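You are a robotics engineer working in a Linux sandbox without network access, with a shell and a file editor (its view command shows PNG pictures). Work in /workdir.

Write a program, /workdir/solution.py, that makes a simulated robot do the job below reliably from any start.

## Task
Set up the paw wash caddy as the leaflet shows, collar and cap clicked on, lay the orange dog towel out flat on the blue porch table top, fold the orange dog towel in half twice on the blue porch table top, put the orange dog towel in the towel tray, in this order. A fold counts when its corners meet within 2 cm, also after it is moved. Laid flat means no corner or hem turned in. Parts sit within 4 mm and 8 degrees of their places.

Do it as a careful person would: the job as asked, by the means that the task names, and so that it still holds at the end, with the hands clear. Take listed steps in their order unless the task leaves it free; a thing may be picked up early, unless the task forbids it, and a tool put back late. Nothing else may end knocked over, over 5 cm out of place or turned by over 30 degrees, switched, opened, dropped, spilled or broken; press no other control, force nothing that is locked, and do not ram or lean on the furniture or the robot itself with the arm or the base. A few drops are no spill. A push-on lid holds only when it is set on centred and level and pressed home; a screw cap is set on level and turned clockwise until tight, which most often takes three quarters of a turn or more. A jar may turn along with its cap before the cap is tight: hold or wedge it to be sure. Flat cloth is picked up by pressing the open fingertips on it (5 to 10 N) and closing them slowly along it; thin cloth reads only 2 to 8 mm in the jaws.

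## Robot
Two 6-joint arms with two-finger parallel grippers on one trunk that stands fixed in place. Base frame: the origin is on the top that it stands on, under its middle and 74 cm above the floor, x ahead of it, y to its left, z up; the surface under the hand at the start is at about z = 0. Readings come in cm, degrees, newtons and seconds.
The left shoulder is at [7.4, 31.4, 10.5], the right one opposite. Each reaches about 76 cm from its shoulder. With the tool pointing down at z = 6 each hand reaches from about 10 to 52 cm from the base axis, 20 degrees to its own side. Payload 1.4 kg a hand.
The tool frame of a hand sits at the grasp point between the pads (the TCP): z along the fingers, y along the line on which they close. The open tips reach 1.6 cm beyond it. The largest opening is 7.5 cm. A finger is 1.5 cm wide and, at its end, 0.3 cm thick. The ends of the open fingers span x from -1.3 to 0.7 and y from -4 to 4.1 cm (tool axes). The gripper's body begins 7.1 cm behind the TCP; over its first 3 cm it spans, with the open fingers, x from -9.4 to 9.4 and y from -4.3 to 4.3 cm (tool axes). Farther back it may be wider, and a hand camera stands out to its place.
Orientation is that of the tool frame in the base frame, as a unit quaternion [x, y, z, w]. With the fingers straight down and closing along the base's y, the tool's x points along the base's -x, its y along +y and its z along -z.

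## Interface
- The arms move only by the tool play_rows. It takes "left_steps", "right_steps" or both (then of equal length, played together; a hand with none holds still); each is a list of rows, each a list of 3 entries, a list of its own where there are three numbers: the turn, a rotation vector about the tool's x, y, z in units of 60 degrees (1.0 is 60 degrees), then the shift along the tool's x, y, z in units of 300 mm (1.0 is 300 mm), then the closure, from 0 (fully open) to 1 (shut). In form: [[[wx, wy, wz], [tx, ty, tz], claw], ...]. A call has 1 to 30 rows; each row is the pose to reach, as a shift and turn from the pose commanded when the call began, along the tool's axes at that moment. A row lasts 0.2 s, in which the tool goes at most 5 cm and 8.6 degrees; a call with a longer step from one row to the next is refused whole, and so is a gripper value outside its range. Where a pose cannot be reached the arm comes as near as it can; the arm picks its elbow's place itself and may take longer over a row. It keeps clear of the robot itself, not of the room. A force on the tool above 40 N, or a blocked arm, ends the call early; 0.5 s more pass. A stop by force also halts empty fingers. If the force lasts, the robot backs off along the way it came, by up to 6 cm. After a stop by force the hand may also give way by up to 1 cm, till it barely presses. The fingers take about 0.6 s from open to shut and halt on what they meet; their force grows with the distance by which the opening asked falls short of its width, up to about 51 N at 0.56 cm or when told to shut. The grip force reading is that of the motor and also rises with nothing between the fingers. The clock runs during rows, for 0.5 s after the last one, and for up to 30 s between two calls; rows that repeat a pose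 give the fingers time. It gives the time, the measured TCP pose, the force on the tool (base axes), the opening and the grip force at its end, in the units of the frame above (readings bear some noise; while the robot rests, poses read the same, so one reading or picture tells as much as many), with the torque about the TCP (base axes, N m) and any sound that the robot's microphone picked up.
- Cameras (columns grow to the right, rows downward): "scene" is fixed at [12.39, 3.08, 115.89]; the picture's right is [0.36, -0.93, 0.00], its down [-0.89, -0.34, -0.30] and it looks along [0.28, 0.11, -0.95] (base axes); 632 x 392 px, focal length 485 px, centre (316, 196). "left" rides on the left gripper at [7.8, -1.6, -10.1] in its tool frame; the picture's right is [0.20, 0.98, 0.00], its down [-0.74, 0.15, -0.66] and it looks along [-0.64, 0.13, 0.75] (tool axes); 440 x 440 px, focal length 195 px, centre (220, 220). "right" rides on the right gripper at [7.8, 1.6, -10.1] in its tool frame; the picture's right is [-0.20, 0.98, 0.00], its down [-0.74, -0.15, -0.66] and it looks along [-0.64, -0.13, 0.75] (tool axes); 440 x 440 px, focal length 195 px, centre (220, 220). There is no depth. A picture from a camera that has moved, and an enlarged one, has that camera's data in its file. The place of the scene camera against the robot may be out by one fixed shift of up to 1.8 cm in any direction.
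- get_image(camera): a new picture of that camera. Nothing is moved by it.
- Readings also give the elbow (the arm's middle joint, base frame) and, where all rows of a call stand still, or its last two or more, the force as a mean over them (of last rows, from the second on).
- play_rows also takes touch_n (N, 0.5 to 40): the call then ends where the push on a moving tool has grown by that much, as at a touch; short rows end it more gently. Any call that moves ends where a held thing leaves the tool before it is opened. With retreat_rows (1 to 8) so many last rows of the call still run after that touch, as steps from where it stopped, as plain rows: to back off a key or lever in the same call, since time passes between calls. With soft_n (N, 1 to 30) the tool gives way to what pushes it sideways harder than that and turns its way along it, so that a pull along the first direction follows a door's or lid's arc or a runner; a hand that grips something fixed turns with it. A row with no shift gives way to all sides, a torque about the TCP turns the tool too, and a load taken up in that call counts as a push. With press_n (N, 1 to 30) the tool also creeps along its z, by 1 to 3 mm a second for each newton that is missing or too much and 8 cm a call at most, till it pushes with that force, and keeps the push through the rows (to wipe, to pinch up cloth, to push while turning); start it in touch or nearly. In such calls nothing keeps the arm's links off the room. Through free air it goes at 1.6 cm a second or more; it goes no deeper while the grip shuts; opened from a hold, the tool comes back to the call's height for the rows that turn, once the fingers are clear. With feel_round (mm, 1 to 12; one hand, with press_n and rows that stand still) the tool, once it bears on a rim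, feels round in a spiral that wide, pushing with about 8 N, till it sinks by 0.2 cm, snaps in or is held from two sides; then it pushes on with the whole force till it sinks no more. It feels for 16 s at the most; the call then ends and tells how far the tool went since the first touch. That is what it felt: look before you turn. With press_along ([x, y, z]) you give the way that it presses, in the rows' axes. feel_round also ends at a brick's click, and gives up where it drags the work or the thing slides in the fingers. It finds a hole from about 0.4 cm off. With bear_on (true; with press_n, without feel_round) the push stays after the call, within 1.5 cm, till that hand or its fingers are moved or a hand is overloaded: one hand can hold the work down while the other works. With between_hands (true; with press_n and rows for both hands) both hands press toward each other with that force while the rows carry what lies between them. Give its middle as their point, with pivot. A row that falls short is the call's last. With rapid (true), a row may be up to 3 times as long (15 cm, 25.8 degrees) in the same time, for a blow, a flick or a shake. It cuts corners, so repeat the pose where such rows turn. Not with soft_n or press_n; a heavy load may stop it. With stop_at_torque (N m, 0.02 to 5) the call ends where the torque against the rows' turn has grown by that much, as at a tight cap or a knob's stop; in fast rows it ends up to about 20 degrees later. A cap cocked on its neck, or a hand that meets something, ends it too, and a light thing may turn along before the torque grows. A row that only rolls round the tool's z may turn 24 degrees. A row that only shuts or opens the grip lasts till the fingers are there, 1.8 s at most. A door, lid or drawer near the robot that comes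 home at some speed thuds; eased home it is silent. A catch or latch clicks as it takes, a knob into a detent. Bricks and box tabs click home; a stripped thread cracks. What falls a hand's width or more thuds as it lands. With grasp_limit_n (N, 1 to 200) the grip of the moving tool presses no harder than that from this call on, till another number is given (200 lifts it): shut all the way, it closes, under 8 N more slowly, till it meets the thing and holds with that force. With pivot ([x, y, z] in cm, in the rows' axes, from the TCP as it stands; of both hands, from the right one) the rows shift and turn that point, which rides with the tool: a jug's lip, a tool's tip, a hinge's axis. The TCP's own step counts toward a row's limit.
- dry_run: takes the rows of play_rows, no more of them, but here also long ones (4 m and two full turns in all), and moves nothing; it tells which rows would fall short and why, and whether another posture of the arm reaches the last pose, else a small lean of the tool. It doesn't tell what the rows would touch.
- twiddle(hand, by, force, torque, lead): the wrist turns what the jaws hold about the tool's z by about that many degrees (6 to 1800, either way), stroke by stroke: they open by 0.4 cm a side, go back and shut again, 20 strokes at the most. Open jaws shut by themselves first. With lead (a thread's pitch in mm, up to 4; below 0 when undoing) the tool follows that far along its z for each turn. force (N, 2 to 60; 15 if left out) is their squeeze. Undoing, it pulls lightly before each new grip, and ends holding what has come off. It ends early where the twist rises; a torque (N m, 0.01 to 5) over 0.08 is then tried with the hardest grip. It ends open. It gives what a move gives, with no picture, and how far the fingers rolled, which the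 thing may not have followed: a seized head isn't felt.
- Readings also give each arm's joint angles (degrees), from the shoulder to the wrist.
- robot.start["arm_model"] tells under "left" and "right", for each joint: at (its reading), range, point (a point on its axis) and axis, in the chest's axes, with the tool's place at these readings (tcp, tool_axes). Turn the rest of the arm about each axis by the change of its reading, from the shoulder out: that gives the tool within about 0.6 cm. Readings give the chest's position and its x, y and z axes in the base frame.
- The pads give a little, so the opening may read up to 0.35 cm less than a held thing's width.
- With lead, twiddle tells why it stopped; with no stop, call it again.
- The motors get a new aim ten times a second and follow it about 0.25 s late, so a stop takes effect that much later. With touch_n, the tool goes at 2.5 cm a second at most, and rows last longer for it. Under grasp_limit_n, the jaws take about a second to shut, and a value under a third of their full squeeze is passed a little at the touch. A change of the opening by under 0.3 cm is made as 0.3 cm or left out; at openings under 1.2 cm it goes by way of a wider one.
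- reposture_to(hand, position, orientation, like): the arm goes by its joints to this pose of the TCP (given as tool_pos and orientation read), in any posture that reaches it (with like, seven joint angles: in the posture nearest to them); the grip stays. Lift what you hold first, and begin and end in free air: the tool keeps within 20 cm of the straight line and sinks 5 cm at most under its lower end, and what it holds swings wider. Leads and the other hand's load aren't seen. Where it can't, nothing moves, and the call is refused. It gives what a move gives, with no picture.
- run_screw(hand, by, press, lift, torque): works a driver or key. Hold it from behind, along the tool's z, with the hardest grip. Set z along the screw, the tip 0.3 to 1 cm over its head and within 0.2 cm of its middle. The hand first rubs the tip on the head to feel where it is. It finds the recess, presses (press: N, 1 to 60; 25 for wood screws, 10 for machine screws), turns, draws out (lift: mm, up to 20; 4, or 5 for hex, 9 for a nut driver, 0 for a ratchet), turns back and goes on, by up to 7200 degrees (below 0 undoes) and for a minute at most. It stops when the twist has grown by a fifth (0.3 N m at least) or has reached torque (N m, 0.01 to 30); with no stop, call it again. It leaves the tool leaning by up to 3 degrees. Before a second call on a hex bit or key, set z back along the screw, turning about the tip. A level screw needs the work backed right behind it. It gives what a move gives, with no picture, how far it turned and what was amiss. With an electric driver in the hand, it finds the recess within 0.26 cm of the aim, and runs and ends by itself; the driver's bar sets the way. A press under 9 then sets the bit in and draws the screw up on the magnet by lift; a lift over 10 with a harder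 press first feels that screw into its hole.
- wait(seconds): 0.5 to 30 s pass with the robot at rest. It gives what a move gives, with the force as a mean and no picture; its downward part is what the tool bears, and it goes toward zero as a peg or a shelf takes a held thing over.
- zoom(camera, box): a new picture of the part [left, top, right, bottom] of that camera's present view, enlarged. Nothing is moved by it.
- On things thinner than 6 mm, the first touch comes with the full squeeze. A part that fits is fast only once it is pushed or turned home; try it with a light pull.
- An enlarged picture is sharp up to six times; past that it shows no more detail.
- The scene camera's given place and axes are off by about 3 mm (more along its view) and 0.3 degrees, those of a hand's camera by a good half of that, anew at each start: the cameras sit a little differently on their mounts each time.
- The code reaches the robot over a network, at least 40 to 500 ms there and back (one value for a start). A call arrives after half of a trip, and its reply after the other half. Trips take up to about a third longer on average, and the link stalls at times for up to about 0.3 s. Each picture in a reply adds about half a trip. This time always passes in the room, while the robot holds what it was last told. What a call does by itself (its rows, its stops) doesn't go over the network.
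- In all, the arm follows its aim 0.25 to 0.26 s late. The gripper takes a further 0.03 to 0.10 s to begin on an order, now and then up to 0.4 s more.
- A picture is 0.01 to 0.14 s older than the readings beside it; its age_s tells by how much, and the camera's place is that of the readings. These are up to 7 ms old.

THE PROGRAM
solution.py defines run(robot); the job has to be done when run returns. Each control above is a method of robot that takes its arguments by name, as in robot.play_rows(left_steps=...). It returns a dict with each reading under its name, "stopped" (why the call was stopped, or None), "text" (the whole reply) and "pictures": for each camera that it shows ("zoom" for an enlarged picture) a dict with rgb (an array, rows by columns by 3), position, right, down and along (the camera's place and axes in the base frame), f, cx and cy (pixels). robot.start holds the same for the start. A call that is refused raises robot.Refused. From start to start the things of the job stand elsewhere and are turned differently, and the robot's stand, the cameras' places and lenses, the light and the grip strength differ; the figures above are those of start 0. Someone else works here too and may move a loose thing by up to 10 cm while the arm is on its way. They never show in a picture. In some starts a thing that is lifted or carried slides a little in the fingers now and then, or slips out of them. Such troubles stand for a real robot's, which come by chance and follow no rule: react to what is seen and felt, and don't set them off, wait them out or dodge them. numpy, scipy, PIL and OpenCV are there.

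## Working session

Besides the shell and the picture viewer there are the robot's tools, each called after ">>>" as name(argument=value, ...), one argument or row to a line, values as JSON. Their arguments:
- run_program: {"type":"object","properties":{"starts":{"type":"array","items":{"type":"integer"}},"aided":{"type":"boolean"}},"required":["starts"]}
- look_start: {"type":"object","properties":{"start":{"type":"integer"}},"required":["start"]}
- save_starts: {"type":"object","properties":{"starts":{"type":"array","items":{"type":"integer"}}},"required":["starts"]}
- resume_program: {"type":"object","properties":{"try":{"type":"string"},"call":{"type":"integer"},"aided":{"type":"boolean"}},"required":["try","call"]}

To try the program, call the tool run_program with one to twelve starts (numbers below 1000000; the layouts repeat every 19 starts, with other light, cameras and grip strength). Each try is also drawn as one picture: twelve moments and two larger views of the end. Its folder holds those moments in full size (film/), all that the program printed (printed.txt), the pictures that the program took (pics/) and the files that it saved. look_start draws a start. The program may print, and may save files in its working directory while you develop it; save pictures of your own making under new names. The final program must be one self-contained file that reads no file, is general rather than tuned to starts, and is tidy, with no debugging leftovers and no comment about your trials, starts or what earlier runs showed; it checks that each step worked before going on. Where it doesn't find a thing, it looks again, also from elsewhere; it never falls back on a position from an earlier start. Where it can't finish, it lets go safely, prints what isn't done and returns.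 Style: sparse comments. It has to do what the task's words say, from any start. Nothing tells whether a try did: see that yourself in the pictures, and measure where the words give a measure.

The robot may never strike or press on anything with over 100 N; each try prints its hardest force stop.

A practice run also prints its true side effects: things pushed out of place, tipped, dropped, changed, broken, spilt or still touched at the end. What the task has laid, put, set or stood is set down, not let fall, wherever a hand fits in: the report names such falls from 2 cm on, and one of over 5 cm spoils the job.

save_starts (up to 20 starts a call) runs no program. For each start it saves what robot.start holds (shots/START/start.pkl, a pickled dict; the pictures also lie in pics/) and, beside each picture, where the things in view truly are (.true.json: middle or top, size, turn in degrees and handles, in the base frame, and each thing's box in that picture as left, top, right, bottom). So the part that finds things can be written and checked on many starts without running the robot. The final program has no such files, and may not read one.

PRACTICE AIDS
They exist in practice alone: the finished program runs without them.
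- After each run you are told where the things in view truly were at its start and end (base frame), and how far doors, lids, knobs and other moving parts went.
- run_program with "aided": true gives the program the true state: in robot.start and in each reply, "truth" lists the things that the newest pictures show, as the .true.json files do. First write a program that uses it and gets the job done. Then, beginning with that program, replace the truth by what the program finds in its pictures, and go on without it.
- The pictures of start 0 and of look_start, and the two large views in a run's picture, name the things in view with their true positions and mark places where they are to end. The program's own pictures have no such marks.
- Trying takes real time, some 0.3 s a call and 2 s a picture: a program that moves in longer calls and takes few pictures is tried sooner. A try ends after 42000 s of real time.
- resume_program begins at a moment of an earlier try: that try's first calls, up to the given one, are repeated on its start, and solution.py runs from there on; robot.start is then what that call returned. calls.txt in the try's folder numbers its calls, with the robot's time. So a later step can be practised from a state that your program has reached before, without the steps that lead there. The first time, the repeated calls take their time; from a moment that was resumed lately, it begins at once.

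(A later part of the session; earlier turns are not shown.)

```bash
cd /workdir && cat src/a_geom.py src/b_arm.py
```

```text
"""Sets up the paw wash caddy, then spreads and folds the dog towel and puts it in its tray."""
import cv2
import numpy as np
from scipy import ndimage
from scipy.optimize import least_squares
from scipy.spatial.transform import Rotation

UP = np.array([0.0, 0.0, 1.0])


class Failed(Exception):
    pass


def vec(*v):
    return np.array(v, float)


def unit(v):
    return v / (np.linalg.norm(v, axis=-1, keepdims=True) + 1e-12)


def turn(w):
    """Rotation matrix of a rotation vector (radians)."""
    return cv2.Rodrigues(np.asarray(w, float))[0]


def turn_of(R):
    return Rotation.from_matrix(R).as_rotvec()


def frame(p, R):
    T = np.eye(4)
    T[:3, :3], T[:3, 3] = R, p
    return T


def twist(x):
    return frame(x[:3], turn(x[3:6]))


def inv(T):
    return frame(-T[:3, :3].T @ T[:3, 3], T[:3, :3].T)


def apply(T, X):
    return np.asarray(X, float) @ T[:3, :3].T + T[:3, 3]


def shifted(T, d):
    return frame(T[:3, 3] + d, T[:3, :3])


def blend(A, B, t):
    R = turn(t * turn_of(B[:3, :3] @ A[:3, :3].T)) @ A[:3, :3]
    return frame(A[:3, 3] + t * (B[:3, 3] - A[:3, 3]), R)


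def gap(A, B):
    """Distance (cm) and angle (degrees) between two poses."""
    return np.linalg.norm(A[:3, 3] - B[:3, 3]), np.degrees(np.linalg.norm(turn_of(A[:3, :3].T @ B[:3, :3])))


def heading(v):
    return np.degrees(np.arctan2(v[1], v[0]))


def toward(deg):
    return vec(np.cos(np.radians(deg)), np.sin(np.radians(deg)), 0)


def wrap(deg, period=360):
    return (deg + period / 2) % period - period / 2


def hand_pose(p, yaw, pitch, roll=0.0):
    """Fingers down, leaning by pitch toward the heading yaw, then rolled about themselves."""
    y, t, r = np.radians([yaw, pitch, roll])
    return frame(p, turn([0, 0, y]) @ turn([0, -t, 0]) @ np.diag([-1.0, 1, -1]) @ turn([0, 0, r]))


class View:
    """A picture with its camera; T maps camera axes (right, down, along) to the room."""

    def __init__(self, rgb, T, f, c):
        self.rgb, self.T, self.f, self.c = rgb, T, f, np.asarray(c, float)

    @classmethod
    def of(cls, pic):
        R = Rotation.from_matrix(np.array([pic['right'], pic['down'], pic['along']], float).T).as_matrix()
        return cls(np.asarray(pic['rgb']), frame(pic['position'], R), pic['f'], (pic['cx'] - 0.5, pic['cy'] - 0.5))

    def at(self, T):
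        return View(self.rgb, T, self.f, self.c)

    @property
    def eye(self):
        return self.T[:3, 3]

    def project(self, X):
        d = (np.asarray(X, float) - self.eye) @ self.T[:3, :3]
        return self.c + self.f * d[..., :2] / np.maximum(d[..., 2:], 0.1)

    def ray(self, uv):
        d = (np.asarray(uv, float) - self.c) / self.f
        return np.concatenate([d, np.ones_like(d[..., :1])], -1) @ self.T[:3, :3].T

    def on_plane(self, uv, z):
        d = self.ray(uv)
        return self.eye + d * ((z - self.eye[2]) / np.minimum(d[..., 2:], -1e-3))

    def inside(self, uv, margin=1.0):
        h, w = self.rgb.shape[:2]
        return ((uv[..., 0] > margin) & (uv[..., 0] < w - 1 - margin)
                & (uv[..., 1] > margin) & (uv[..., 1] < h - 1 - margin))


def sample(img, uv):
    """Bilinear look-up of img at an array of (column, row) points."""
    flat = np.asarray(uv, np.float32).reshape(-1, 2)
    n = len(flat)
    grid = np.zeros((n // 1000 + 1, 1000, 2), np.float32)
    grid.reshape(-1, 2)[:n] = np.clip(flat, -1e4, 1e4)
    out = cv2.remap(img, grid, None, cv2.INTER_LINEAR, borderMode=cv2.BORDER_REPLICATE)
    return out.reshape((-1,) + img.shape[2:])[:n].reshape(np.shape(uv)[:-1] + img.shape[2:])
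JOINTS = [0, 1, 3, 4, 5, 6]
STICTION = vec(0.35, 1.2, 1.0, 1.0, 0.9, 1.0)
OPEN = 7.5
DEG6 = vec(1, 1, 1, *np.radians([1, 1, 1]))


class Arm:
    """Kinematics and state of one arm. `errors` holds base shift, joint offsets and camera shift."""

    def __init__(self, side, start):
        self.side = side
        self.out = 1 if side == 'left' else -1
        m = start['arm_model'][side]
        chest = np.array(start['chest position'], float)
        self.zero = np.array(m['at'], float)[JOINTS]
        self.range = np.array(m['range'], float)[JOINTS]
        self.points = np.array(m['point'], float)[JOINTS] + chest
        self.axes = unit(np.array(m['axis'], float)[JOINTS])
        self.tool = frame(m['tcp'] + chest, Rotation.from_matrix(np.array(m['tool_axes']).T).as_matrix())
        self.base = self.points[0] * [1, 1, 0]
        self.errors = np.zeros(18)
        self.claw = 0.0
        self.update(start)
        self.aim = self.q.copy()
        self.synced = False
        self.mount = inv(self.read) @ View.of(start['pictures'][side]).T

    def update(self, reply):
        s = self.side
        self.read = frame(reply[s + '_tool_pos'], Rotation.from_quat(reply[s + '_orientation']).as_matrix())
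        rounded = np.array(reply[s + '_joint angles'], float)[JOINTS]
        exact = self.solve(self.read, rounded)
        self.q = rounded if exact is None else (rounded + exact) / 2
        self.force = np.array(reply[s + '_contact_force'], float)
        self.opening = reply[s + '_opening']

    def chain(self, q):
        R, t, points, axes = np.eye(3), np.zeros(3), [], []
        for point, axis, a in zip(self.points, self.axes, np.radians(q - self.zero)):
            points.append(R @ point + t)
            axes.append(R @ axis)
            Q = turn(axis * a)
            R, t = R @ Q, R @ (point - Q @ point) + t
        return frame(t, R) @ self.tool, np.array(points), np.array(axes)

    def solve(self, T, q):
        q = np.array(q, float)
        for _ in range(20):
            now, points, axes = self.chain(q)
            e = np.r_[T[:3, 3] - now[:3, 3], 20 * turn_of(T[:3, :3] @ now[:3, :3].T)]
            if np.abs(e).max() < 2e-3:
                return q
            J = np.vstack([np.cross(axes, now[:3, 3] - points).T, 20 * axes.T])
            step = np.linalg.solve(J.T @ J + 0.05 * np.eye(6), J.T @ e)
            q += np.degrees(step * min(1, 0.5 / np.abs(step).max()))
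        return None

    def stand(self, errors):
        return frame(self.base, np.eye(3)) @ twist(errors[:6] * DEG6) @ frame(-self.base, np.eye(3))

    def pose(self, q=None, errors=None):
        """Where the tool truly is at these readings."""
        errors = self.errors if errors is None else errors
        return self.stand(errors) @ self.chain((self.q if q is None else q) + errors[6:12])[0]

    def lens(self, errors=None):
        return self.mount @ twist((self.errors if errors is None else errors)[12:] * DEG6)

    def camera(self, q=None, errors=None):
        return self.pose(q, errors) @ self.lens(errors)

    def ik(self, T, near=None, margin=3.5):
        """Readings at which the tool truly has this pose, or None."""
        if near is None:
            bearing = heading(T[:3, 3] - self.base)
            near = vec(self.axes[0, 2] * bearing, 30, 85, 45, 90, 0)
            for roll in (0, 70, -70):
                q = self.ik(T, near + [0, 0, 0, 0, 0, roll], margin)
                if q is not None:
                    return q
            return None
        q = self.solve(inv(self.stand(self.errors)) @ T, near + self.errors[6:12])
        if q is None:
            return None
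        q -= self.errors[6:12]
        return q if (q > self.range[:, 0] + margin).all() and (q < self.range[:, 1] - margin).all() else None

    def bearing(self, p):
        return heading(p - self.base)

    def links(self, q=None):
        """Balls (centres, radii) that wrap the arm up to the wrist."""
        P = apply(self.stand(self.errors), self.chain((self.q if q is None else q) + self.errors[6:12])[1])
        P[0, 2] = 0
        balls = [(a + t * (b - a), r) for a, b, r in zip(P[:-1], P[1:], (5, 5, 6, 4.5, 4.5))
                 for t in np.linspace(0, 1, int(np.linalg.norm(b - a) / 3) + 2)]
        return np.array([c for c, _ in balls]), np.array([r for _, r in balls], float)


def hand_shape(opening):
    """Balls (centres in tool axes, radii) that wrap the fingers and the gripper's body."""
    balls = []
    for z in np.arange(1.2, -6.1, -0.8):
        thick = np.interp(-z, [-1.6, 5.5], [0.2, 1.15])
        heel = np.interp(-z, [-1.6, 2.5, 4, 5.2], [-1.1, -5, -6.5, -9.4])
        for x in np.linspace(0.5 - thick, heel + thick, int((0.5 - heel) / 1.2) + 2):
            balls += [(x, s * (opening / 2 + thick), z, thick + 0.15) for s in (1, -1)]
    balls += [(x, y, -7.4, 1.4) for x in np.linspace(-8.2, -0.6, 5) for y in np.linspace(-4, 4, 5)]
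    balls += [(-4.4, 0, z, 3.3) for z in (-10, -13, -16)]
    balls = np.array(balls)
    return balls[:, :3], balls[:, 3]


def hand_balls(arm, opening):
    centres, radii = hand_shape(opening)
    eye = arm.mount[:3, 3] - 1.1 * arm.mount[:3, 2]
    rod = [eye + t * (vec(-2, 0, -12) - eye) for t in (0, 0.25, 0.45, 0.65, 0.85)]
    return np.vstack([centres, rod]), np.r_[radii, 1.9, 1, 1, 1, 1]


class Body:
    """Both arms, moved through rows that are worked out in joint angles."""

    def __init__(self, robot):
        self.robot = robot
        self.left, self.right = Arm('left', robot.start), Arm('right', robot.start)
        self.arms = (self.left, self.right)
        self.heard = ''

    def call(self, name, **args):
        try:
            reply = getattr(self.robot, name)(**args)
        except self.robot.Refused as why:
            raise Failed(f'{name} was refused: {why}')
        for arm in self.arms:
            if arm.side + '_tool_pos' in reply:
                arm.update(reply)
        self.heard += str(reply.get('sound', ''))
        dbg_call(self, name, args, reply)  #DBG
        return reply

    def sync(self, arm):
        """After a stop the commanded pose is unknown: command one outright."""
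        T = arm.chain(np.clip(arm.aim, arm.range[:, 0] + 2, arm.range[:, 1] - 2))[0]
        self.call('reposture_to', hand=arm.side, position=T[:3, 3].tolist(),
                  orientation=Rotation.from_matrix(T[:3, :3]).as_quat().tolist(),
                  like=np.insert(arm.q, 2, 0).tolist())
        arm.aim, arm.synced = arm.solve(T, arm.aim), True

    def play(self, paths, claws=None, **options):
        """paths: {arm: joint angles, one set a row}. Returns the last reply; ends at a stop."""
        n = max(len(p) for p in paths.values())
        for arm, claw in (claws or {}).items():
            arm.claw = claw
        for first in range(0, n, 30):
            args = dict(options)
            for arm, path in paths.items():
                part = [path[min(k, len(path) - 1)] for k in range(first, min(n, first + 30))]
                back = inv(arm.chain(arm.aim)[0])
                steps = [back @ arm.chain(q)[0] for q in part]
                args[arm.side + '_steps'] = [[(np.degrees(turn_of(D[:3, :3])) / 60).tolist(),
                                              (D[:3, 3] / 30).tolist(), float(arm.claw)] for D in steps]
                arm.aim = np.array(part[-1])
            reply = self.call('play_rows', **args)
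            short = any('out of reach' in key for key in reply)
            if reply['stopped'] or short or 'press_n' in options:
                for arm in paths:
                    arm.aim, arm.synced = arm.q.copy(), False
                reply['stopped'] = reply['stopped'] or (short and 'out of reach') or None
                break
        return reply

    @staticmethod
    def split(arm, stops, speed):
        """Rows through these joint angles, at most `speed` cm each."""
        rows, last = [], arm.aim
        for q in stops:
            far, angle = gap(arm.chain(last)[0], arm.chain(q)[0])
            swing = np.abs(q - last).max()
            n = int(max(far / speed, angle / min(6.0, 3 * speed), swing / min(5.0, 3 * speed))) + 1
            rows += [last + (q - last) * k / n for k in range(1, n + 1)]
            last = q
        return rows

    @staticmethod
    def line(arm, poses, step=2.0, begin=None):
        """Joint angles along straight lines through true poses."""
        q = arm.q if begin is None else begin
        last, out = arm.pose(q), []
        for T in poses:
            far, angle = gap(last, T)
            n = int(max(far / step, angle / 6)) + 1
            for k in range(1, n + 1):
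                q = arm.ik(blend(last, T, k / n), q, margin=2.5 if k == n else 0.5)
                if q is None:
                    raise Failed(f'the {arm.side} hand cannot reach {np.round(T[:3, 3])}')
                out.append(q)
            last = T
        return out

    @staticmethod
    def lead(arm, path):
        """Adds to a path what each joint needs to overcome its friction."""
        out, last, ahead = [], arm.q, np.clip(arm.aim - arm.q, -STICTION, STICTION)
        for q in path:
            ahead = np.clip(ahead + 12 * STICTION * (q - last), -STICTION, STICTION)
            out.append(np.clip(q + ahead, arm.range[:, 0] + 1.2, arm.range[:, 1] - 1.2))
            last = q
        return out

    def follow(self, arm, path, speed=3.0, claw=None, **options):
        rows = self.split(arm, self.lead(arm, path), speed)
        return self.play({arm: rows}, None if claw is None else {arm: claw}, **options)

    def move(self, arm, *poses, speed=3.0, claw=None, **options):
        return self.follow(arm, self.line(arm, poses, 0.8 * speed), speed, claw, **options)

    def settle(self, arm, T, within=0.1, point=(0, 0, 0), tries=6):
        """Works the joints through their friction till a point of the tool is where pose T has it."""
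        goal = arm.ik(T, arm.q, margin=1.5)
        if goal is None:
            raise Failed(f'the {arm.side} hand cannot reach {np.round(T[:3, 3])}')
        for _ in range(tries):
            now = arm.pose()
            off = np.linalg.norm(apply(now, point) - apply(T, point))
            if off < within and gap(now, T)[1] < 0.7 + 3 * within:
                return True
            e = goal - arm.q
            ahead = arm.aim - arm.q
            wanted = np.sign(e) * np.maximum(np.sign(e) * ahead, 0.8 * STICTION) + e
            aim = arm.q + np.where(np.abs(e) > vec(0.04, 0.05, 0.06, 0.1, 0.1, 0.4), wanted, ahead)
            rows = self.split(arm, [np.clip(aim, arm.range[:, 0] + 1.2, arm.range[:, 1] - 1.2)], 2.0)
            if self.play({arm: rows + rows[-1:]})['stopped']:
                return False
        return False

    def grip(self, arm, width, rows=3, **options):
        return self.play({arm: [arm.aim] * rows}, {arm: float(np.clip(1 - width / OPEN, 0, 1))}, **options)
```

```bash
cd /workdir && cat src/c_edges.py src/d_caddy.py src/e_parts.py
```

```text
def ring(radius, z=0.0, n=48, centre=(0, 0)):
    """Points of a level circle, and their outward normals."""
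    a = np.linspace(0, 2 * np.pi, n, endpoint=False)
    out = np.stack([np.cos(a), np.sin(a), 0 * a], 1)
    return out * radius + [centre[0], centre[1], z], out


def soft_log(rgb, blur=0.8):
    return np.log(cv2.GaussianBlur(rgb.astype(np.float32), (0, 0), blur) + 12)


def hidden(view, X, balls):
    """Which of the points X lie behind one of the balls, as the camera sees them."""
    centres, radii = balls
    if not len(centres):
        return np.zeros(len(X), bool)
    d, c = X - view.eye, centres - view.eye
    far = np.linalg.norm(d, axis=1)
    along = (d / far[:, None]) @ c.T
    miss2 = (c ** 2).sum(1) - along ** 2
    return ((miss2 < radii ** 2) & (along > radii) & (along < far[:, None])).any(1)


def join(*groups):
    return np.vstack([g[0] for g in groups]), np.concatenate([g[1] for g in groups])


NOTHING = (np.zeros((0, 3)), np.zeros(0))


def edge_normals(view, P, tangent, outward):
    u = view.project(P)
    t = view.project(P + 0.01 * tangent) - u
    n = unit(np.stack([-t[:, 1], t[:, 0]], 1))
    return u, n * np.where(((view.project(P + 0.01 * outward) - u) * n).sum(1) < 0, -1, 1)[:, None]


def search_edges(img, u, n, reach, strength):
    """The best step along each normal. strength(inner, outer) rates the colours on its two sides."""
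    pace = max(0.5, reach / 16)
    s = np.arange(-reach - 1.5, reach + 1.51, pace)
    k = max(1, int(round(1.0 / pace)))
    v = sample(img, u[:, None] + n[:, None] * s[None, :, None])
    rate, s = strength(v[:, :-2 * k], v[:, 2 * k:]), s[k:-k]
    best = np.clip((rate * (1 - 0.3 * (s / s[-1]) ** 2)).argmax(1), 1, len(s) - 2)
    a, b, c = (rate[np.arange(len(u)), best + d] for d in (-1, 0, 1))
    fine = np.clip(0.5 * (a - c) / np.minimum(a - 2 * b + c, -1e-6), -1, 1)
    return u + n * (s[best] + pace * fine)[:, None], b


def fit_steps(residual, x, weight, prior, steps=3):
    """Robust Gauss-Newton; residual(x) is in units of its noise, prior is an information matrix about 0."""
    for _ in range(steps):
        r = residual(x)
        J = np.stack([(residual(x + 1e-3 * e) - r) / 1e-3 for e in np.eye(len(x))], 1)
        w = weight / (1 + r ** 2 / 4) ** 2
        H = J.T @ (J * w[:, None])
        x = x - np.linalg.solve(H + prior, J.T @ (w * r) + prior @ x)
    return x, H
CADDY_SIDE, CADDY_TOP, CADDY_FLOOR = 15.0, 3.0, 0.4
HOLES = {'washer': (3.06, 3.33, 3.0), 'soap': (4.06, -4.3, 2.1),
         'brush': (-4.68, 3.35, 1.8), 'balm': (-4.0, -4.28, 1.5)}


def flat_pose(x):
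    return frame([x[0], x[1], 0], turn([0, 0, np.radians(x[2])]))


def caddy_edges():
    """Edge points of the caddy's top, the way to their brighter side, and the hole they belong to."""
    P, N, owner = [], [], []
    for name, (x, y, r) in HOLES.items():
        p, n = ring(r, CADDY_TOP, 48, (x, y))
        P, N, owner = P + [p], N + [n], owner + [name] * 48
    along = np.linspace(-7, 7, 24)
    for n in (vec(1, 0, 0), vec(0, 1, 0), vec(-1, 0, 0), vec(0, -1, 0)):
        P.append(n * CADDY_SIDE / 2 + np.outer(along, np.cross(UP, n)) + CADDY_TOP * UP)
        N, owner = N + [np.tile(n, (24, 1))], owner + ['side'] * 24
    return np.vstack(P), np.vstack(N), np.array(owner)


def search_caddy(view, around, reach, yaws, step=0.4, skip=()):
    """The place near `around` where the holes are darkest against their rims, and a score up to 1."""
    P, N, owner = caddy_edges()
    keep = (owner != 'side') & ~np.isin(owner, skip) & (np.arange(len(P)) % 4 == 0)
    n, pad = int(reach / step), int(11 / step)
    line = np.arange(-n - pad, n + pad + 1) * step
    X, Y = np.meshgrid(around[0] + line, around[1] + line, indexing='ij')
    uv = view.project(np.stack([X, Y, 0 * X + CADDY_TOP], -1))
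    grey = np.where(view.inside(uv), sample(soft_log(view.rgb).mean(2), uv), np.nan)
    best = (-1, None)
    for yaw in yaws:
        score = 0
        inner, outer = (np.rint(apply(flat_pose([0, 0, yaw]), P[keep] + d * N[keep])[:, :2] / step).astype(int) + pad
                        for d in (-0.5, 0.5))
        for (a, b), (c, d) in zip(inner, outer):
            rise = grey[c:c + 2 * n + 1, d:d + 2 * n + 1] - grey[a:a + 2 * n + 1, b:b + 2 * n + 1]
            score = score + np.nan_to_num(np.clip(rise, -0.5, 0.6))
        i, j = np.unravel_index(score.argmax(), score.shape)
        if score[i, j] > best[0]:
            best = (score[i, j], vec(X[i + pad, 0], Y[0, j + pad], yaw))
    return best[1], best[0] / (0.6 * keep.sum())


def fit_caddy(view, C, blockers=NOTHING, skip=(), slack=0.8):
    """Fits the caddy's edges from its rough pose C. Gives its pose as this view has it, the
    information of that pose (about the caddy's own axes) and the share of rim that matched."""
    P, N, owner = caddy_edges()
    W = apply(C, P)
    keep = view.inside(view.project(W), 4) & ~hidden(view, W, blockers) & ~np.isin(owner, skip)
    P, N, rim = P[keep], N[keep], owner[keep] != 'side'
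    if rim.sum() < 24:
        return C, np.zeros((6, 6)), 0.0
    img = soft_log(view.rgb)
    scale = view.f / np.linalg.norm(C[:3, 3] - view.eye)
    x, prior = np.zeros(6), np.diag(1 / vec(3, 3, 1.5, 2, 2, 5) ** 2)

    def strength(inner, outer):
        d = np.exp(outer).mean(2) - np.exp(inner).mean(2)
        return np.where(rim[:, None], d, np.abs(d))

    for reach in (slack, 0.6 * slack, 0.3, 0.2):
        T = C @ twist(x * DEG6)
        u, n = edge_normals(view, apply(T, P), np.cross(N, UP) @ T[:3, :3].T, N @ T[:3, :3].T)
        found, power = search_edges(img, u, n, max(2.0, reach * scale), strength)
        noise = max(0.4, 0.15 * reach * scale)
        weight = (power > 3) * np.where(rim, 1.0, 0.3 * (reach < 0.4))

        def residual(x):
            return ((view.project(apply(C @ twist(x * DEG6), P)) - found) * n).sum(1) / noise

        x, H = fit_steps(residual, x, weight, prior)
    matched = ((np.abs(residual(x)) < 2.5) & (power > 3))[rim].mean()
    return C @ twist(x * DEG6), H / 12, matched


class Survey:
    """Works out the errors of both arms and of the scene camera from pictures of the caddy."""
    ARM = np.r_[1.5, 1.5, 0.8, 0.6, 1.0, 0.3, 1.0, 1.2, 1.2, 2.5, 2.0, 3.0, 0.15, 0.15, 0.25, 0.2, 0.2, 0.2]
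    SCENE = vec(1.0, 1.0, 1.0, 0.25, 0.25, 0.25)
    PLAY = vec(0.08, 0.08, 0.08, 0.25, 0.25, 0.25)

    def __init__(self, body, scene):
        self.body, self.scene_as_given = body, scene
        self.x = np.zeros(42)
        self.caddies = []
        self.sightings = []

    def scene(self, x=None):
        e = (self.x if x is None else x)[36:42] * DEG6
        return frame(self.scene_as_given[:3, 3] + e[:3], turn(e[3:]) @ self.scene_as_given[:3, :3])

    def camera(self, arm, q, x):
        if arm is None:
            return self.scene(x)
        return arm.camera(q, x[:18] if arm.side == 'left' else x[18:36])

    def add(self, arm, q, view, seen, H):
        """Notes that this view shows the caddy, at its newest place, with the pose `seen`."""
        play = np.zeros((6, 6))
        if arm is not None:
            S = inv(seen) @ arm.pose(q)
            lever = np.eye(6)
            lever[:3, 3:] = np.cross(S[:3, 3], np.eye(3)).T * np.radians(1)
            play = lever @ np.diag(self.PLAY ** 2) @ lever.T
        root = np.linalg.cholesky(np.linalg.inv(np.linalg.inv(H + 1e-4 * np.eye(6)) + play)).T
        self.sightings.append((arm, q, inv(view.T) @ seen, root, len(self.caddies) - 1))

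    def misfit(self, x, sighting):
        arm, q, seen, root, k = sighting
        D = inv(self.camera(arm, q, x) @ seen) @ flat_pose(x[42 + 3 * k:45 + 3 * k])
        return root @ np.r_[D[:3, 3], np.degrees(turn_of(D[:3, :3]))]

    def solve(self, steps=2):
        spread = np.r_[self.ARM, self.ARM, self.SCENE, np.full(3 * len(self.caddies), 1e3)]
        x = np.r_[self.x, np.ravel(self.caddies)]
        for _ in range(steps):
            H, g = np.diag(1 / spread ** 2), x / spread ** 2
            for s in self.sightings:
                first = 36 if s[0] is None else 0 if s[0].side == 'left' else 18
                own = np.r_[first:first + (6 if s[0] is None else 18), 42 + 3 * s[4]:45 + 3 * s[4]]
                r = self.misfit(x, s)
                J = np.stack([(self.misfit(x + 1e-3 * np.eye(len(x))[i], s) - r) / 1e-3 for i in own], 1)
                w = 1 / (1 + r @ r / 40) if len(self.sightings) > 6 and s is not self.sightings[-1] else 1
                H[np.ix_(own, own)] += w * J.T @ J
                g[own] += w * J.T @ r
            x = x - np.linalg.solve(H, g)
        self.x, self.caddies = x[:42], list(x[42:].reshape(-1, 3))
        self.body.left.errors, self.body.right.errors = x[:18], x[18:36]
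class Part:
    """A turned part. profile: (radius, height, colour up to the next point), from the foot's rim to the axis."""

    def __init__(self, name, profile, grip, rims=()):
        self.name, self.grip, self.rims = name, grip, rims
        self.r, self.z = (np.array([p[k] for p in profile], float) for k in (0, 1))
        self.colours = [p[2] for p in profile[:-1]]
        self.radius, self.height = self.r.max(), self.z.max()
        self.normal = unit(np.stack([np.diff(self.z), -np.diff(self.r)], 1))
        self.width = 2 * self.radius_at(grip)

    def radius_at(self, z):
        return np.interp(z, self.z + 1e-4 * np.arange(len(self.z)), self.r, left=0, right=0)

    def balls(self, T):
        """Balls that roughly fill the part at pose T."""
        size = min(self.radius, self.height / 2)
        levels = np.linspace(0.6 * size, self.height - 0.6 * size, int(self.height / size) + 1)
        c, r = [(0, 0, z) for z in levels], [min(size, self.radius_at(z)) for z in levels]
        if self.radius > size:
            c, r = c + list(ring(self.radius - size + 0.2, size, 10)[0]), r + [size] * 10
        return apply(T, c), np.array(r) + 0.15

    def covers(self, T, eye, X, slack=0.0):
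        """Which of the points X the part hides from the eye."""
        back = inv(T)
        X, eye = apply(back, X), apply(back, eye)
        way = unit(eye - X)
        nearest = ((self.height / 2 * UP - X) * way).sum(1)
        t = nearest[:, None] + np.linspace(-1, 1, 50) * (self.height / 2 + self.radius)
        Y = X[:, None] + way[:, None] * t[..., None]
        solid = (Y[..., 2] > -slack) & (Y[..., 2] < self.height + slack)
        reach = self.radius_at(np.clip(Y[..., 2], 0.01, self.height - 0.05)) + slack
        return (solid & (np.hypot(Y[..., 0], Y[..., 1]) < reach) & (t > 0.05)).any(1)

    def outline(self, eye):
        """Points of its edges as seen from `eye` (own axes), with their tangents and outward ways."""
        far, side = np.hypot(eye[0], eye[1]) + 1e-6, np.arctan2(eye[1], eye[0])
        P, tangent, outward = [], [], []
        normals = np.vstack([[0, -1], self.normal])
        for k, (r, z) in enumerate(zip(self.r[:-1], self.z[:-1])):
            a, b = normals[k], normals[k + 1]
            p, n = ring(r, z, int(20 + 16 * r))
            face = [((n * m[0] + m[1] * UP) * (eye - p)).sum(1) > 0 for m in (a, b)]
            if a[0] * b[1] - a[1] * b[0] > 1e-3:
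                on = face[0] != face[1]
                mid = unit(a + b)
                P, tangent, outward = P + [p[on]], tangent + [np.cross(UP, n[on])], outward + [n[on] * mid[0] + mid[1] * UP]
            length = np.hypot(self.r[k + 1] - r, self.z[k + 1] - z)
            cos = (r - b[1] * (eye[2] - z) / b[0]) / far if b[0] > 0.05 else 2
            if abs(cos) < 1 and length > 0.4:
                t = (np.arange(int(length / 0.25)) + 0.5)[:, None] / int(length / 0.25)
                for angle in side + np.arccos(cos) * vec(1, -1):
                    n = toward(np.degrees(angle))
                    lo, hi = n * r + z * UP, n * self.r[k + 1] + self.z[k + 1] * UP
                    P, tangent = P + [lo + t * (hi - lo)], tangent + [np.tile(unit(hi - lo), (len(t), 1))]
                    outward = outward + [np.tile(n * b[0] + b[1] * UP, (len(t), 1))]
        P, tangent, outward = np.vstack(P), np.vstack(tangent), np.vstack(outward)
        seen = ~self.covers(np.eye(4), eye, P + 0.06 * outward)
        P, tangent, outward = P[seen], tangent[seen], outward[seen]
        for r, z in self.rims:
            p, n = ring(r, z, int(20 + 16 * r))
            on = ((eye - p) * n).sum(1) > (0 if r < self.radius_at(z - 0.02) - 0.05 else 0.3 * far)
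            on &= eye[2] > z + 1 or r > self.radius_at(z - 0.02) - 0.05
            P, tangent, outward = np.vstack([P, p[on]]), np.vstack([tangent, np.cross(UP, n[on])]), np.vstack([outward, n[on]])
        return P, tangent, outward

    def skin(self):
        """Points spread over its surface, with normals, areas and colours."""
        out = []
        for k, colour in enumerate(self.colours):
            length = np.hypot(self.r[k + 1] - self.r[k], self.z[k + 1] - self.z[k])
            rows = int(length / 1.3) + 1
            for t in (np.arange(rows) + 0.5) / rows if colour else ():
                r, z = (v[k] + t * (v[k + 1] - v[k]) for v in (self.r, self.z))
                for p, n in zip(*ring(r, z, 10)):
                    out.append((p, n * self.normal[k, 0] + self.normal[k, 1] * UP, r * length / rows, colour))
        return [np.array(column) for column in zip(*out)]


PARTS = {part.name: part for part in (
    Part('washer', [(2.8, 0, 'teal'), (2.8, 6.8, None), (2.63, 6.85, 'teal'), (2.63, 8.2, 'teal'),
                    (2.33, 8.2, None), (0, 8.2, None)], 5.6, [(2.33, 8.2)]),
    Part('liner', [(2.2, 0, 'lime'), (2.2, 8.9, 'lime'), (1.8, 8.9, None), (0, 8.9, None)], 7.6),
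    Part('collar', [(3.0, 0, 'white'), (3.0, 2.5, 'white'), (2.8, 2.7, 'white'), (1.7, 2.7, None),
                    (0, 2.7, None)], 1.6, [(1.7, 2.7)]),
    Part('soap', [(1.9, 0, 'amber'), (1.9, 2.7, 'label'), (1.9, 6.7, 'amber'), (1.9, 8.05, 'amber'),
                  (1.75, 8.2, 'amber'), (1.4, 8.2, 'white'), (1.4, 9.85, 'white'), (1.27, 10, 'white'),
                  (0, 10, None)], 6.6),
    Part('brush', [(1.6, 0, 'bristle'), (1.6, 1.8, 'wood'), (1.6, 3.1, 'wood'), (0.85, 4.0, 'wood'),
                   (1.2, 5.2, 'wood'), (1.2, 6.6, 'wood'), (0.9, 7, 'wood'), (0, 7, None)], 5.8),
    Part('balm', [(1.3, 0, 'pink'), (1.3, 2.5, 'label'), (1.3, 4.8, 'pink'), (1.3, 5.7, 'pink'), (1.18, 5.8, None),
                  (0.97, 5.8, 'wax'), (0.97, 7.3, 'wax'), (0.8, 7.5, 'wax'), (0, 7.5, None)], 4.9),
    Part('cap', [(1.3, 0, 'pink'), (1.3, 1.95, 'pink'), (1.17, 2.1, 'pink'), (0, 2.1, None)], 1.3))}


def tones(rgb, blur=0.8):
    """Two logarithmic colour ratios and the brightness."""
    L = soft_log(rgb, blur)
    return np.dstack([L[..., 0] - L[..., 1], L[..., 2] - L[..., 1], L.mean(2)])


def fit_part(views, part, T, spread, masks=None, slack=0.6):
    """Fits a part's edges in some views, from its rough pose T. spread: how far it may shift along and
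    turn about its own axes (cm, degrees). masks: for each view, a test for hidden points.
    Gives the pose, the share of edge that matched and the information of the fit."""
    x, prior = np.zeros(6), np.diag(1 / np.maximum(vec(*spread, 0), 1e-3) ** 2)
    images = [tones(view.rgb, 1.0) * np.float32([1, 1, 0.3]) for view in views]
    for reach in (slack, 0.5 * slack, 0.2, 0.12):
        now, found = T @ twist(x * DEG6), []
        for k, (view, img) in enumerate(zip(views, images)):
            P, tangent, outward = part.outline(apply(inv(now), view.eye))
            W = apply(now, P)
            keep = view.inside(view.project(W), 4) & ~(masks[k](view, W) if masks else False)
            if keep.sum() < 8:
                continue
            u, n = edge_normals(view, W[keep], tangent[keep] @ now[:3, :3].T, outward[keep] @ now[:3, :3].T)
            pixels = reach * view.f / np.linalg.norm(W.mean(0) - view.eye)
            at, power = search_edges(img, u, n, max(2.0, pixels), lambda a, b: np.linalg.norm(a - b, axis=2))
            found.append((view, P[keep], at, n, max(0.4, 0.2 * pixels), power))
        if not found:
            return T, 0.0, np.zeros((6, 6))

        def residual(x):
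            now = T @ twist(x * DEG6)
            return np.concatenate([((v.project(apply(now, P)) - at) * n).sum(1) / noise for v, P, at, n, noise, _ in found])

        power = np.concatenate([f[5] for f in found])
        x, H = fit_steps(residual, x, np.clip(power / 0.1, 0, 1) / 6, prior)
    return T @ twist(x * DEG6), ((np.abs(residual(x)) < 2.5) & (power > 0.03)).mean(), H
```

```bash
cd /workdir && cat src/m_job.py src/dbg.py tools/build.py; cat /tmp/g.py
```

```text
class Worker(Body):
    """Looking and getting about among the things on the table."""

    def __init__(self, robot):
        super().__init__(robot)
        self.scene0 = View.of(robot.start['pictures']['scene'])
        self.survey = Survey(self, self.scene0.T)
        self.posts = {'unknown': (35, 35, 40, 10.5), 'middle': (40, -10, 30, 7.5)}
        self.load = {arm: NOTHING for arm in self.arms}
        self.filled = []

    @property
    def caddy(self):
        return flat_pose(self.survey.caddies[-1])

    def look(self, arm=None, at=None, pad=0.0):
        """A picture of a hand's camera or the scene camera, enlarged on the points `at` if given."""
        name = 'scene' if arm is None else arm.side
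        T = self.survey.scene() if arm is None else arm.camera()
        whole = View.of(self.robot.start['pictures'][name]).at(T)
        if at is not None:
            at = np.atleast_2d(at)
            uv = whole.project(at)
            size = np.array(whole.rgb.shape[1::-1])
            rim = 3 + pad * whole.f / np.linalg.norm(at - whole.eye, axis=1).min()
            lo, hi = np.clip(uv.min(0) - rim, 0, size), np.clip(uv.max(0) + rim, 0, size)
            half = size * np.clip(((hi - lo) / size).max(), 1 / 6, 1) / 2
            if half[0] < 0.45 * size[0]:
                mid = np.clip((lo + hi) / 2, half, size - half)
                box = np.rint(np.r_[mid - half, mid + half]).astype(int).tolist()
                return View.of(self.call('zoom', camera=name, box=box)['pictures']['zoom']).at(T)
        return View.of(self.call('get_image', camera=name)['pictures'][name]).at(T)

    def hand(self, arm, q=None, opening=None, loaded=True):
        centres, radii = hand_balls(arm, arm.opening if opening is None else opening)
        if loaded:
            centres, radii = join((centres, radii), self.load[arm])
        return apply(arm.pose(q), centres), radii

    def robot_balls(self):
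        return join(*[part for arm in self.arms for part in (self.hand(arm), arm.links())])

    def room_for(self, balls, ignore=()):
        """The least distance of these balls from what stands on the table."""
        c, r = balls
        least = 20.0
        for name, (x, y, radius, height) in self.posts.items():
            if name not in ignore:
                out, up = np.hypot(c[:, 0] - x, c[:, 1] - y) - radius, c[:, 2] - height
                d = np.hypot(np.maximum(out, 0), np.maximum(up, 0)) + np.minimum(np.maximum(out, up), 0)
                least = min(least, (d - r).min())
        return least

    def clear(self, arm, path, opening=None, ignore=()):
        shape = join(hand_balls(arm, arm.opening if opening is None else opening), self.load[arm])
        return min(self.room_for((apply(arm.pose(q), shape[0]), shape[1]), ignore) for q in path)

    def upward(self, arm, q, height):
        """Joint angles over the same spot at this height, leaning out as far as that needs."""
        T = arm.pose(q)
        axis = np.cross(toward(arm.bearing(T[:3, 3])), UP)
        for lean in range(0, 70, 4):
            high = arm.ik(frame([T[0, 3], T[1, 3], max(height, T[2, 3])], turn(axis * np.radians(lean)) @ T[:3, :3]), q)
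            if high is not None:
                return high
        return q

    def travel(self, arm, goal, claw=None, speed=4.0, ignore=()):
        """Goes to these joint angles, over the things on the table."""
        if not arm.synced:
            self.sync(arm)
        need = min(2.0, self.clear(arm, [arm.q], None, ignore) - 0.2, self.clear(arm, [goal], None, ignore) - 0.2)
        best = (-99, None)
        for height in (None, 12, 15, 18, 21, 24, 28):
            stops = [goal] if height is None else [self.upward(arm, arm.q, height), self.upward(arm, goal, height), goal]
            path = self.split(arm, stops, 2.5)
            room = min(self.clear(arm, path, None, ignore), min(arm.pose(q)[2, 3] for q in path) + need - 1.5)
            best = max(best, (room, stops), key=lambda b: b[0])
            if room >= need:
                break
        dbg('travel', arm.side, arm.pose(goal)[:3, 3], 'height', height, 'room', round(best[0], 1), round(need, 1))  #DBG
        stops = best[1]
        stops[-1] = self.lead(arm, stops)[-1]
        reply = self.play({arm: self.split(arm, stops, speed)}, None if claw is None else {arm: claw})
        if reply['stopped']:
            raise Failed(f"the {arm.side} hand was stopped on its way: {reply['stopped']}")

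    def park(self, arms, region):
        """Folds the arms back to where they hide the least of these points from the scene camera."""
        view = self.scene0.at(self.survey.scene())
        for arm in arms:
            options = []
            for swing in (0, 25, 50, 75, 100):
                for radius in (17, 24):
                    q = arm.ik(hand_pose(arm.base + radius * toward(arm.out * swing) + 22 * UP, arm.out * swing, 32))
                    if q is not None:
                        hides = hidden(view, region, join(self.hand(arm, q), arm.links(q))).mean()
                        options.append((hides + 1e-4 * np.abs(q - arm.q).max(), q))
            self.travel(arm, min(options, key=lambda o: o[0])[1])

    def viewpoint(self, arm, spot, targets, yaw, pitch, roll=0):
        """Joint angles near the given hand pose from which the camera sees the targets past the fingers."""
        whole = View.of(self.robot.start['pictures'][arm.side])
        tries = sorted((abs(a) + 1.5 * abs(b), a, b) for a in range(-60, 61, 10) for b in range(-24, 41, 8))
        for _, a, b in tries:
            T = hand_pose(spot, yaw + a, pitch + b, roll)
            view = whole.at(T @ arm.lens())
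            if not view.inside(view.project(targets), 25).all() or ((targets - view.eye) @ view.T[:3, 2]).min() < 3:
                continue
            q = arm.ik(T, margin=5)
            if q is not None and self.clear(arm, [q]) > 2.5 and hidden(view, targets, self.hand(arm, q)).mean() < 0.1:
                return q
        return None

    def caddy_points(self):
        return apply(self.caddy, [(x, y, CADDY_TOP) for x in (-7, 0, 7) for y in (-7, 0, 7)])

    def sight_caddy(self, arm, view, reach=0.0, turns=(0,)):
        """Fits the caddy in a view and adds it to the survey. Gives its pose in that view, or None."""
        C, blockers = self.caddy, self.robot_balls()
        if reach:
            here = self.survey.caddies[-1]
            C = flat_pose(search_caddy(view, here, reach, here[2] + np.array(turns), 0.25, self.filled)[0])
        C, H, matched = fit_caddy(view, C, blockers, self.filled)
        dbg('sight', arm and arm.side, (inv(self.caddy) @ C)[:3, 3], np.degrees(turn_of((inv(self.caddy) @ C)[:3, :3])), round(matched, 2))  #DBG
        if matched < 0.6:
            return None
        self.survey.add(arm, None if arm is None else arm.q, view, C, H)
        self.survey.solve()
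        return C

    def find_caddy(self):
        for attempt in range(3):
            view = self.look()
            place, score = search_caddy(view, (45, 15), 45, np.arange(-180, 180, 6), 0.5, self.filled)
            self.survey.caddies.append(place)
            if score > 0.5 and self.sight_caddy(None, self.look(None, self.caddy_points(), 3), 1.5, (-4, 0, 4)) is not None:
                return
            self.survey.caddies.pop()
            self.travel(self.left, self.left.ik(hand_pose(self.left.base + [10 * attempt, 20, 22], 80 - 20 * attempt, 32)))
        raise Failed('the caddy was not found')

    def calibrate(self, arm, spots):
        """Looks at the caddy from many postures. spots: bearing, radius, height, pitch and roll of the hand."""
        for k, (bearing, radius, height, pitch, roll) in enumerate(spots):
            spot = arm.base + radius * toward(bearing) + height * UP
            targets = self.caddy_points()
            yaw = bearing + 0.5 * wrap(heading(targets[4] - spot + 12 * toward(bearing)) - bearing)
            q = self.viewpoint(arm, spot, targets, yaw, pitch, roll)
            if q is None:
                dbg('no viewpoint', k)  #DBG
                continue
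            self.travel(arm, q)
            known = sum(s[0] is arm for s in self.survey.sightings)
            reach = 7 if known < 2 else 3
            self.sight_caddy(arm, self.look(arm, self.caddy_points(), reach), reach, np.arange(-8, 9, 2) if known < 3 else (0,))
        if sum(s[0] is arm for s in self.survey.sightings) < 4:
            raise Failed(f'the {arm.side} hand camera did not see the caddy often enough')
        self.survey.solve(3)

    def get_ready(self):
        for arm in self.arms:
            arm.aim = self.upward(arm, arm.q, arm.read[2, 3] + 1.5)
            self.sync(arm)
        table = np.array([(x, y, 2) for x in range(22, 60, 6) for y in range(0, 62, 6)], float)
        self.park(self.arms, table)
        self.find_caddy()
        self.calibrate(self.left, LEFT_SPOTS)
        self.park([self.left], table)
        self.calibrate(self.right, RIGHT_SPOTS)
        self.park([self.right], table)


LEFT_SPOTS = [(0, 36, 18, 22, 0), (5, 45, 18, 28, 25), (-10, 43, 16, 22, -30), (-35, 36, 16, 12, 0),
              (-45, 25, 16, 8, -35), (0, 21, 17, 10, 30), (5, 28, 24, 35, -20), (45, 24, 16, 8, 0),
              (40, 36, 16, 12, 35), (22, 45, 17, 25, -15), (-20, 48, 22, 40, 10)]
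RIGHT_SPOTS = [(55, 48, 18, 30, 0), (45, 53, 16, 35, -25), (60, 38, 17, 15, 25), (55, 27, 16, 10, -10),
               (35, 40, 14, 15, 0), (25, 50, 16, 30, 30), (15, 30, 15, 12, 0), (0, 42, 14, 18, -20),
               (35, 42, 28, 45, 10)]
import pickle, os, json, time as _time
_LOG = open('log.txt', 'w')
_STATE = {'n': 0, 'truth': {}, 't0': _time.time(), 'time': 0}
np.set_printoptions(suppress=True, linewidth=200, precision=2)


def dbg(*a):
    print(f"[{_STATE['n']} t={_STATE['time']:.0f} r={_time.time()-_STATE['t0']:.0f}]", *a, file=_LOG, flush=True)


def dbg_call(body, name, args, reply):
    _STATE['n'] += 1
    _STATE['time'] = reply.get('time', _STATE['time'])
    for t in reply.get('truth', []) or []:
        _STATE['truth'][t['name']] = t
    known = ('stopped', 'text', 'time', 'truth', 'pictures', 'taken', 'chest position', 'chest axes')
    extra = {k: v for k, v in reply.items() if k not in known and not k.startswith(('left_', 'right_')) and 'joints allow' not in k and 'times; it has' not in k}
    if reply.get('stopped') or extra:
        dbg('   reply', name, reply.get('stopped'), extra)


def truth(name):
    for k, t in _STATE['truth'].items():
        if name in k:
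            return t


def dbg_img(name, img):
    cv2.imwrite(f"d{_STATE['n']:04d}_{name}.jpg", np.ascontiguousarray(img[..., ::-1]), [cv2.IMWRITE_JPEG_QUALITY, 88])


def dbg_save(name, obj):
    pickle.dump(obj, open(f"d{_STATE['n']:04d}_{name}.pkl", 'wb'))
import sys,glob,os
os.chdir('/workdir')
final='final' in sys.argv
extra=[a for a in sys.argv[1:] if a.endswith('.py')]
files=sorted(glob.glob('src/[a-z]_*.py'))
if not final: files.insert(1,'src/dbg.py')
out=[]
for f in files+extra:
    t=open(f).read().strip('\n')
    if final: t='\n'.join(l for l in t.split('\n') if '#DBG' not in l)
    out.append(t)
src='\n\n\n'.join(out)+'\n'
compile(src,'solution.py','exec')
open('solution.py' if 'lib' not in sys.argv else 'tools/sol.py','w').write(src.replace("open('log.txt', 'w')","sys.stdout").replace('import pickle, os','import sys, pickle, os') if 'lib' in sys.argv else src)
print(len(src.split('\n')),'lines')
import sys,glob,pickle; sys.path.insert(0,'/workdir/tools')
from sol import *; from mont import mont
def draw(v,part,T,s=1):
    im=cv2.resize(v.rgb,None,fx=s,fy=s,interpolation=cv2.INTER_CUBIC); P,_,_=part.outline(apply(inv(T),v.eye))
    for u in v.project(apply(T,P)): cv2.circle(im,(int(round((u[0]+.5)*s-.5)),int(round((u[1]+.5)*s-.5))),1,(255,255,0),-1)
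    return im
if __name__=='__main__':
  for s in (2,14):
    out,cad=pickle.load(open(glob.glob(f'/workdir/runs/007_start{s}/d*parts.pkl')[0],'rb'))
    G=flat_pose(cad[-1])@inv(flat_pose([50,29.5,0])); ims=[]
    for n,t,rgb,T,f,c in out:
        n=n.split()[0]; v=View(rgb,T,f,c); o=apply(G,np.array(t['centre'])*[1,1,0])
        T1,m,H=fit_part([v],PARTS[n],frame(o,np.eye(3)),(1,1,0.01,.01,.01))
        T2,m2,H=fit_part([v],PARTS[n],T1,(1,1,1,5,5),slack=0.3)
        print(s,n,T1[:3,3]-o,round(m,2),'free',T2[:3,3]-o,np.degrees(turn_of(T2[:3,:3]))[:2],round(m2,2))
        ims.append(draw(v,PARTS[n],T2))
  mont(ims[1::3]+ims[2:3],'/workdir/v/a.png',4)
```

```bash
cd /workdir && python3 tools/build.py lib && python3 /tmp/g.py
```

```text
907 lines
2 washer [-0.03 -0.07  0.  ] 1.0 free [-0.03 -0.07 -0.  ] [-0.  0.] 1.0
2 washer [ 0.03 -0.1   0.  ] 1.0 free [ 0.03 -0.09 -0.  ] [-0. -0.] 1.0
2 washer [-0.12  0.13 -0.  ] 1.0 free [-0.07  0.12  0.01] [ 0.02 -0.  ] 1.0
2 soap [-0.    0.01 -0.  ] 1.0 free [-0.    0.01 -0.  ] [-0. -0.] 1.0
2 soap [-0.02  0.01 -0.  ] 1.0 free [-0.02  0.01  0.  ] [0. 0.] 1.0
2 soap [-0.07  0.16 -0.  ] 1.0 free [-0.07  0.16  0.  ] [0. 0.] 1.0
2 balm [ 0.   -0.23  0.  ] 1.0 free [ 0.   -0.24  0.  ] [ 0. -0.] 1.0
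2 balm [ 0.1  -0.13  0.  ] 1.0 free [ 0.11 -0.15  0.  ] [0. 0.] 1.0
2 balm [ 0.   -0.31  0.  ] 1.0 free [ 0.   -0.32  0.  ] [ 0. -0.] 1.0
2 brush [ 0.   -0.03  0.  ] 1.0 free [ 0.   -0.04  0.  ] [0. 0.] 1.0
2 brush [ 0.12 -0.16  0.  ] 1.0 free [ 0.12 -0.16  0.  ] [0. 0.] 1.0
2 brush [ 0.01 -0.02  0.  ] 1.0 free [ 0.01 -0.02  0.  ] [0. 0.] 1.0
2 liner [-0.1   0.18 -0.  ] 1.0 free [-0.1   0.18 -0.  ] [-0. -0.] 1.0
2 liner [-0.04  0.02 -0.  ] 1.0 free [-0.04  0.02 -0.  ] [-0. -0.] 1.0
2 liner [-0.04  0.08 -0.  ] 1.0 free [-0.04  0.08  0.  ] [0. 0.] 1.0
2 collar [-0.09  0.13 -0.  ] 1.0 free [-0.1   0.13 -0.  ] [-0. -0.] 1.0
2 collar [ 0.05 -0.02  0.  ] 1.0 free [ 0.06 -0.02  0.  ] [0. 0.] 1.0
2 cap [-0.14  0.07 -0.  ] 1.0 free [-0.14  0.07 -0.  ] [-0. -0.] 1.0
2 cap [ 0.06 -0.    0.  ] 1.0 free [ 0.06 -0.   -0.  ] [ 0. -0.] 1.0
2 cap [-0.1 -0.  -0. ] 1.0 free [-0.1 -0.   0. ] [0. 0.] 1.0
14 washer [-0.06 -0.32  0.  ] 1.0 free [-0.06 -0.32 -0.  ] [-0.  0.] 1.0
14 washer [ 0.05 -0.12  0.  ] 1.0 free [ 0.05 -0.12 -0.  ] [-0. -0.] 1.0
14 washer [-0.01 -0.06  0.  ] 1.0 free [-0.01 -0.06  0.  ] [ 0. -0.] 1.0
14 soap [-0.01 -0.1   0.  ] 1.0 free [-0.01 -0.1  -0.  ] [-0.  0.] 1.0
14 soap [ 0.07 -0.15  0.  ] 1.0 free [ 0.07 -0.15  0.  ] [0. 0.] 1.0
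14 soap [-0.01 -0.19  0.  ] 1.0 free [-0.01 -0.19  0.  ] [ 0. -0.] 1.0
14 balm [-0.06  0.09 -0.  ] 1.0 free [-0.06  0.09  0.  ] [0. 0.] 1.0
14 balm [-0.02  0.01 -0.  ] 1.0 free [-0.02  0.01  0.  ] [0. 0.] 1.0
14 balm [ 0.13 -0.26  0.  ] 1.0 free [ 0.13 -0.26 -0.  ] [-0. -0.] 1.0
14 brush [ 0.01 -0.01  0.  ] 1.0 free [ 0.01 -0.01 -0.  ] [-0. -0.] 1.0
14 brush [-0.03  0.   -0.  ] 1.0 free [-0.03  0.   -0.  ] [-0. -0.] 1.0
14 brush [ 0.06 -0.06  0.  ] 1.0 free [ 0.06 -0.06 -0.  ] [-0. -0.] 1.0
14 liner [ 0.04 -0.26  0.  ] 1.0 free [ 0.04 -0.25 -0.  ] [-0. -0.] 1.0
14 liner [ 0.03 -0.03  0.  ] 1.0 free [ 0.03 -0.03  0.  ] [0. 0.] 1.0
14 liner [-0.01  0.05 -0.  ] 1.0 free [-0.01  0.05 -0.  ] [-0. -0.] 1.0
14 collar [-0.26  0.24 -0.  ] 1.0 free [-0.26  0.24  0.  ] [0. 0.] 1.0
14 collar [ 0.03 -0.    0.  ] 1.0 free [ 0.03 -0.   -0.  ] [-0. -0.] 1.0
14 collar [0.15 0.34 0.  ] 1.0 free [ 0.14  0.34 -0.  ] [-0. -0.] 1.0
14 cap [ 0.05 -0.29  0.  ] 1.0 free [ 0.05 -0.29 -0.  ] [-0. -0.] 1.0
14 cap [-0.06  0.09 -0.  ] 1.0 free [-0.07  0.09 -0.  ] [-0. -0.] 1.0
14 cap [ 0.  -0.2  0. ] 1.0 free [ 0.  -0.2 -0. ] [-0. -0.] 1.0
```

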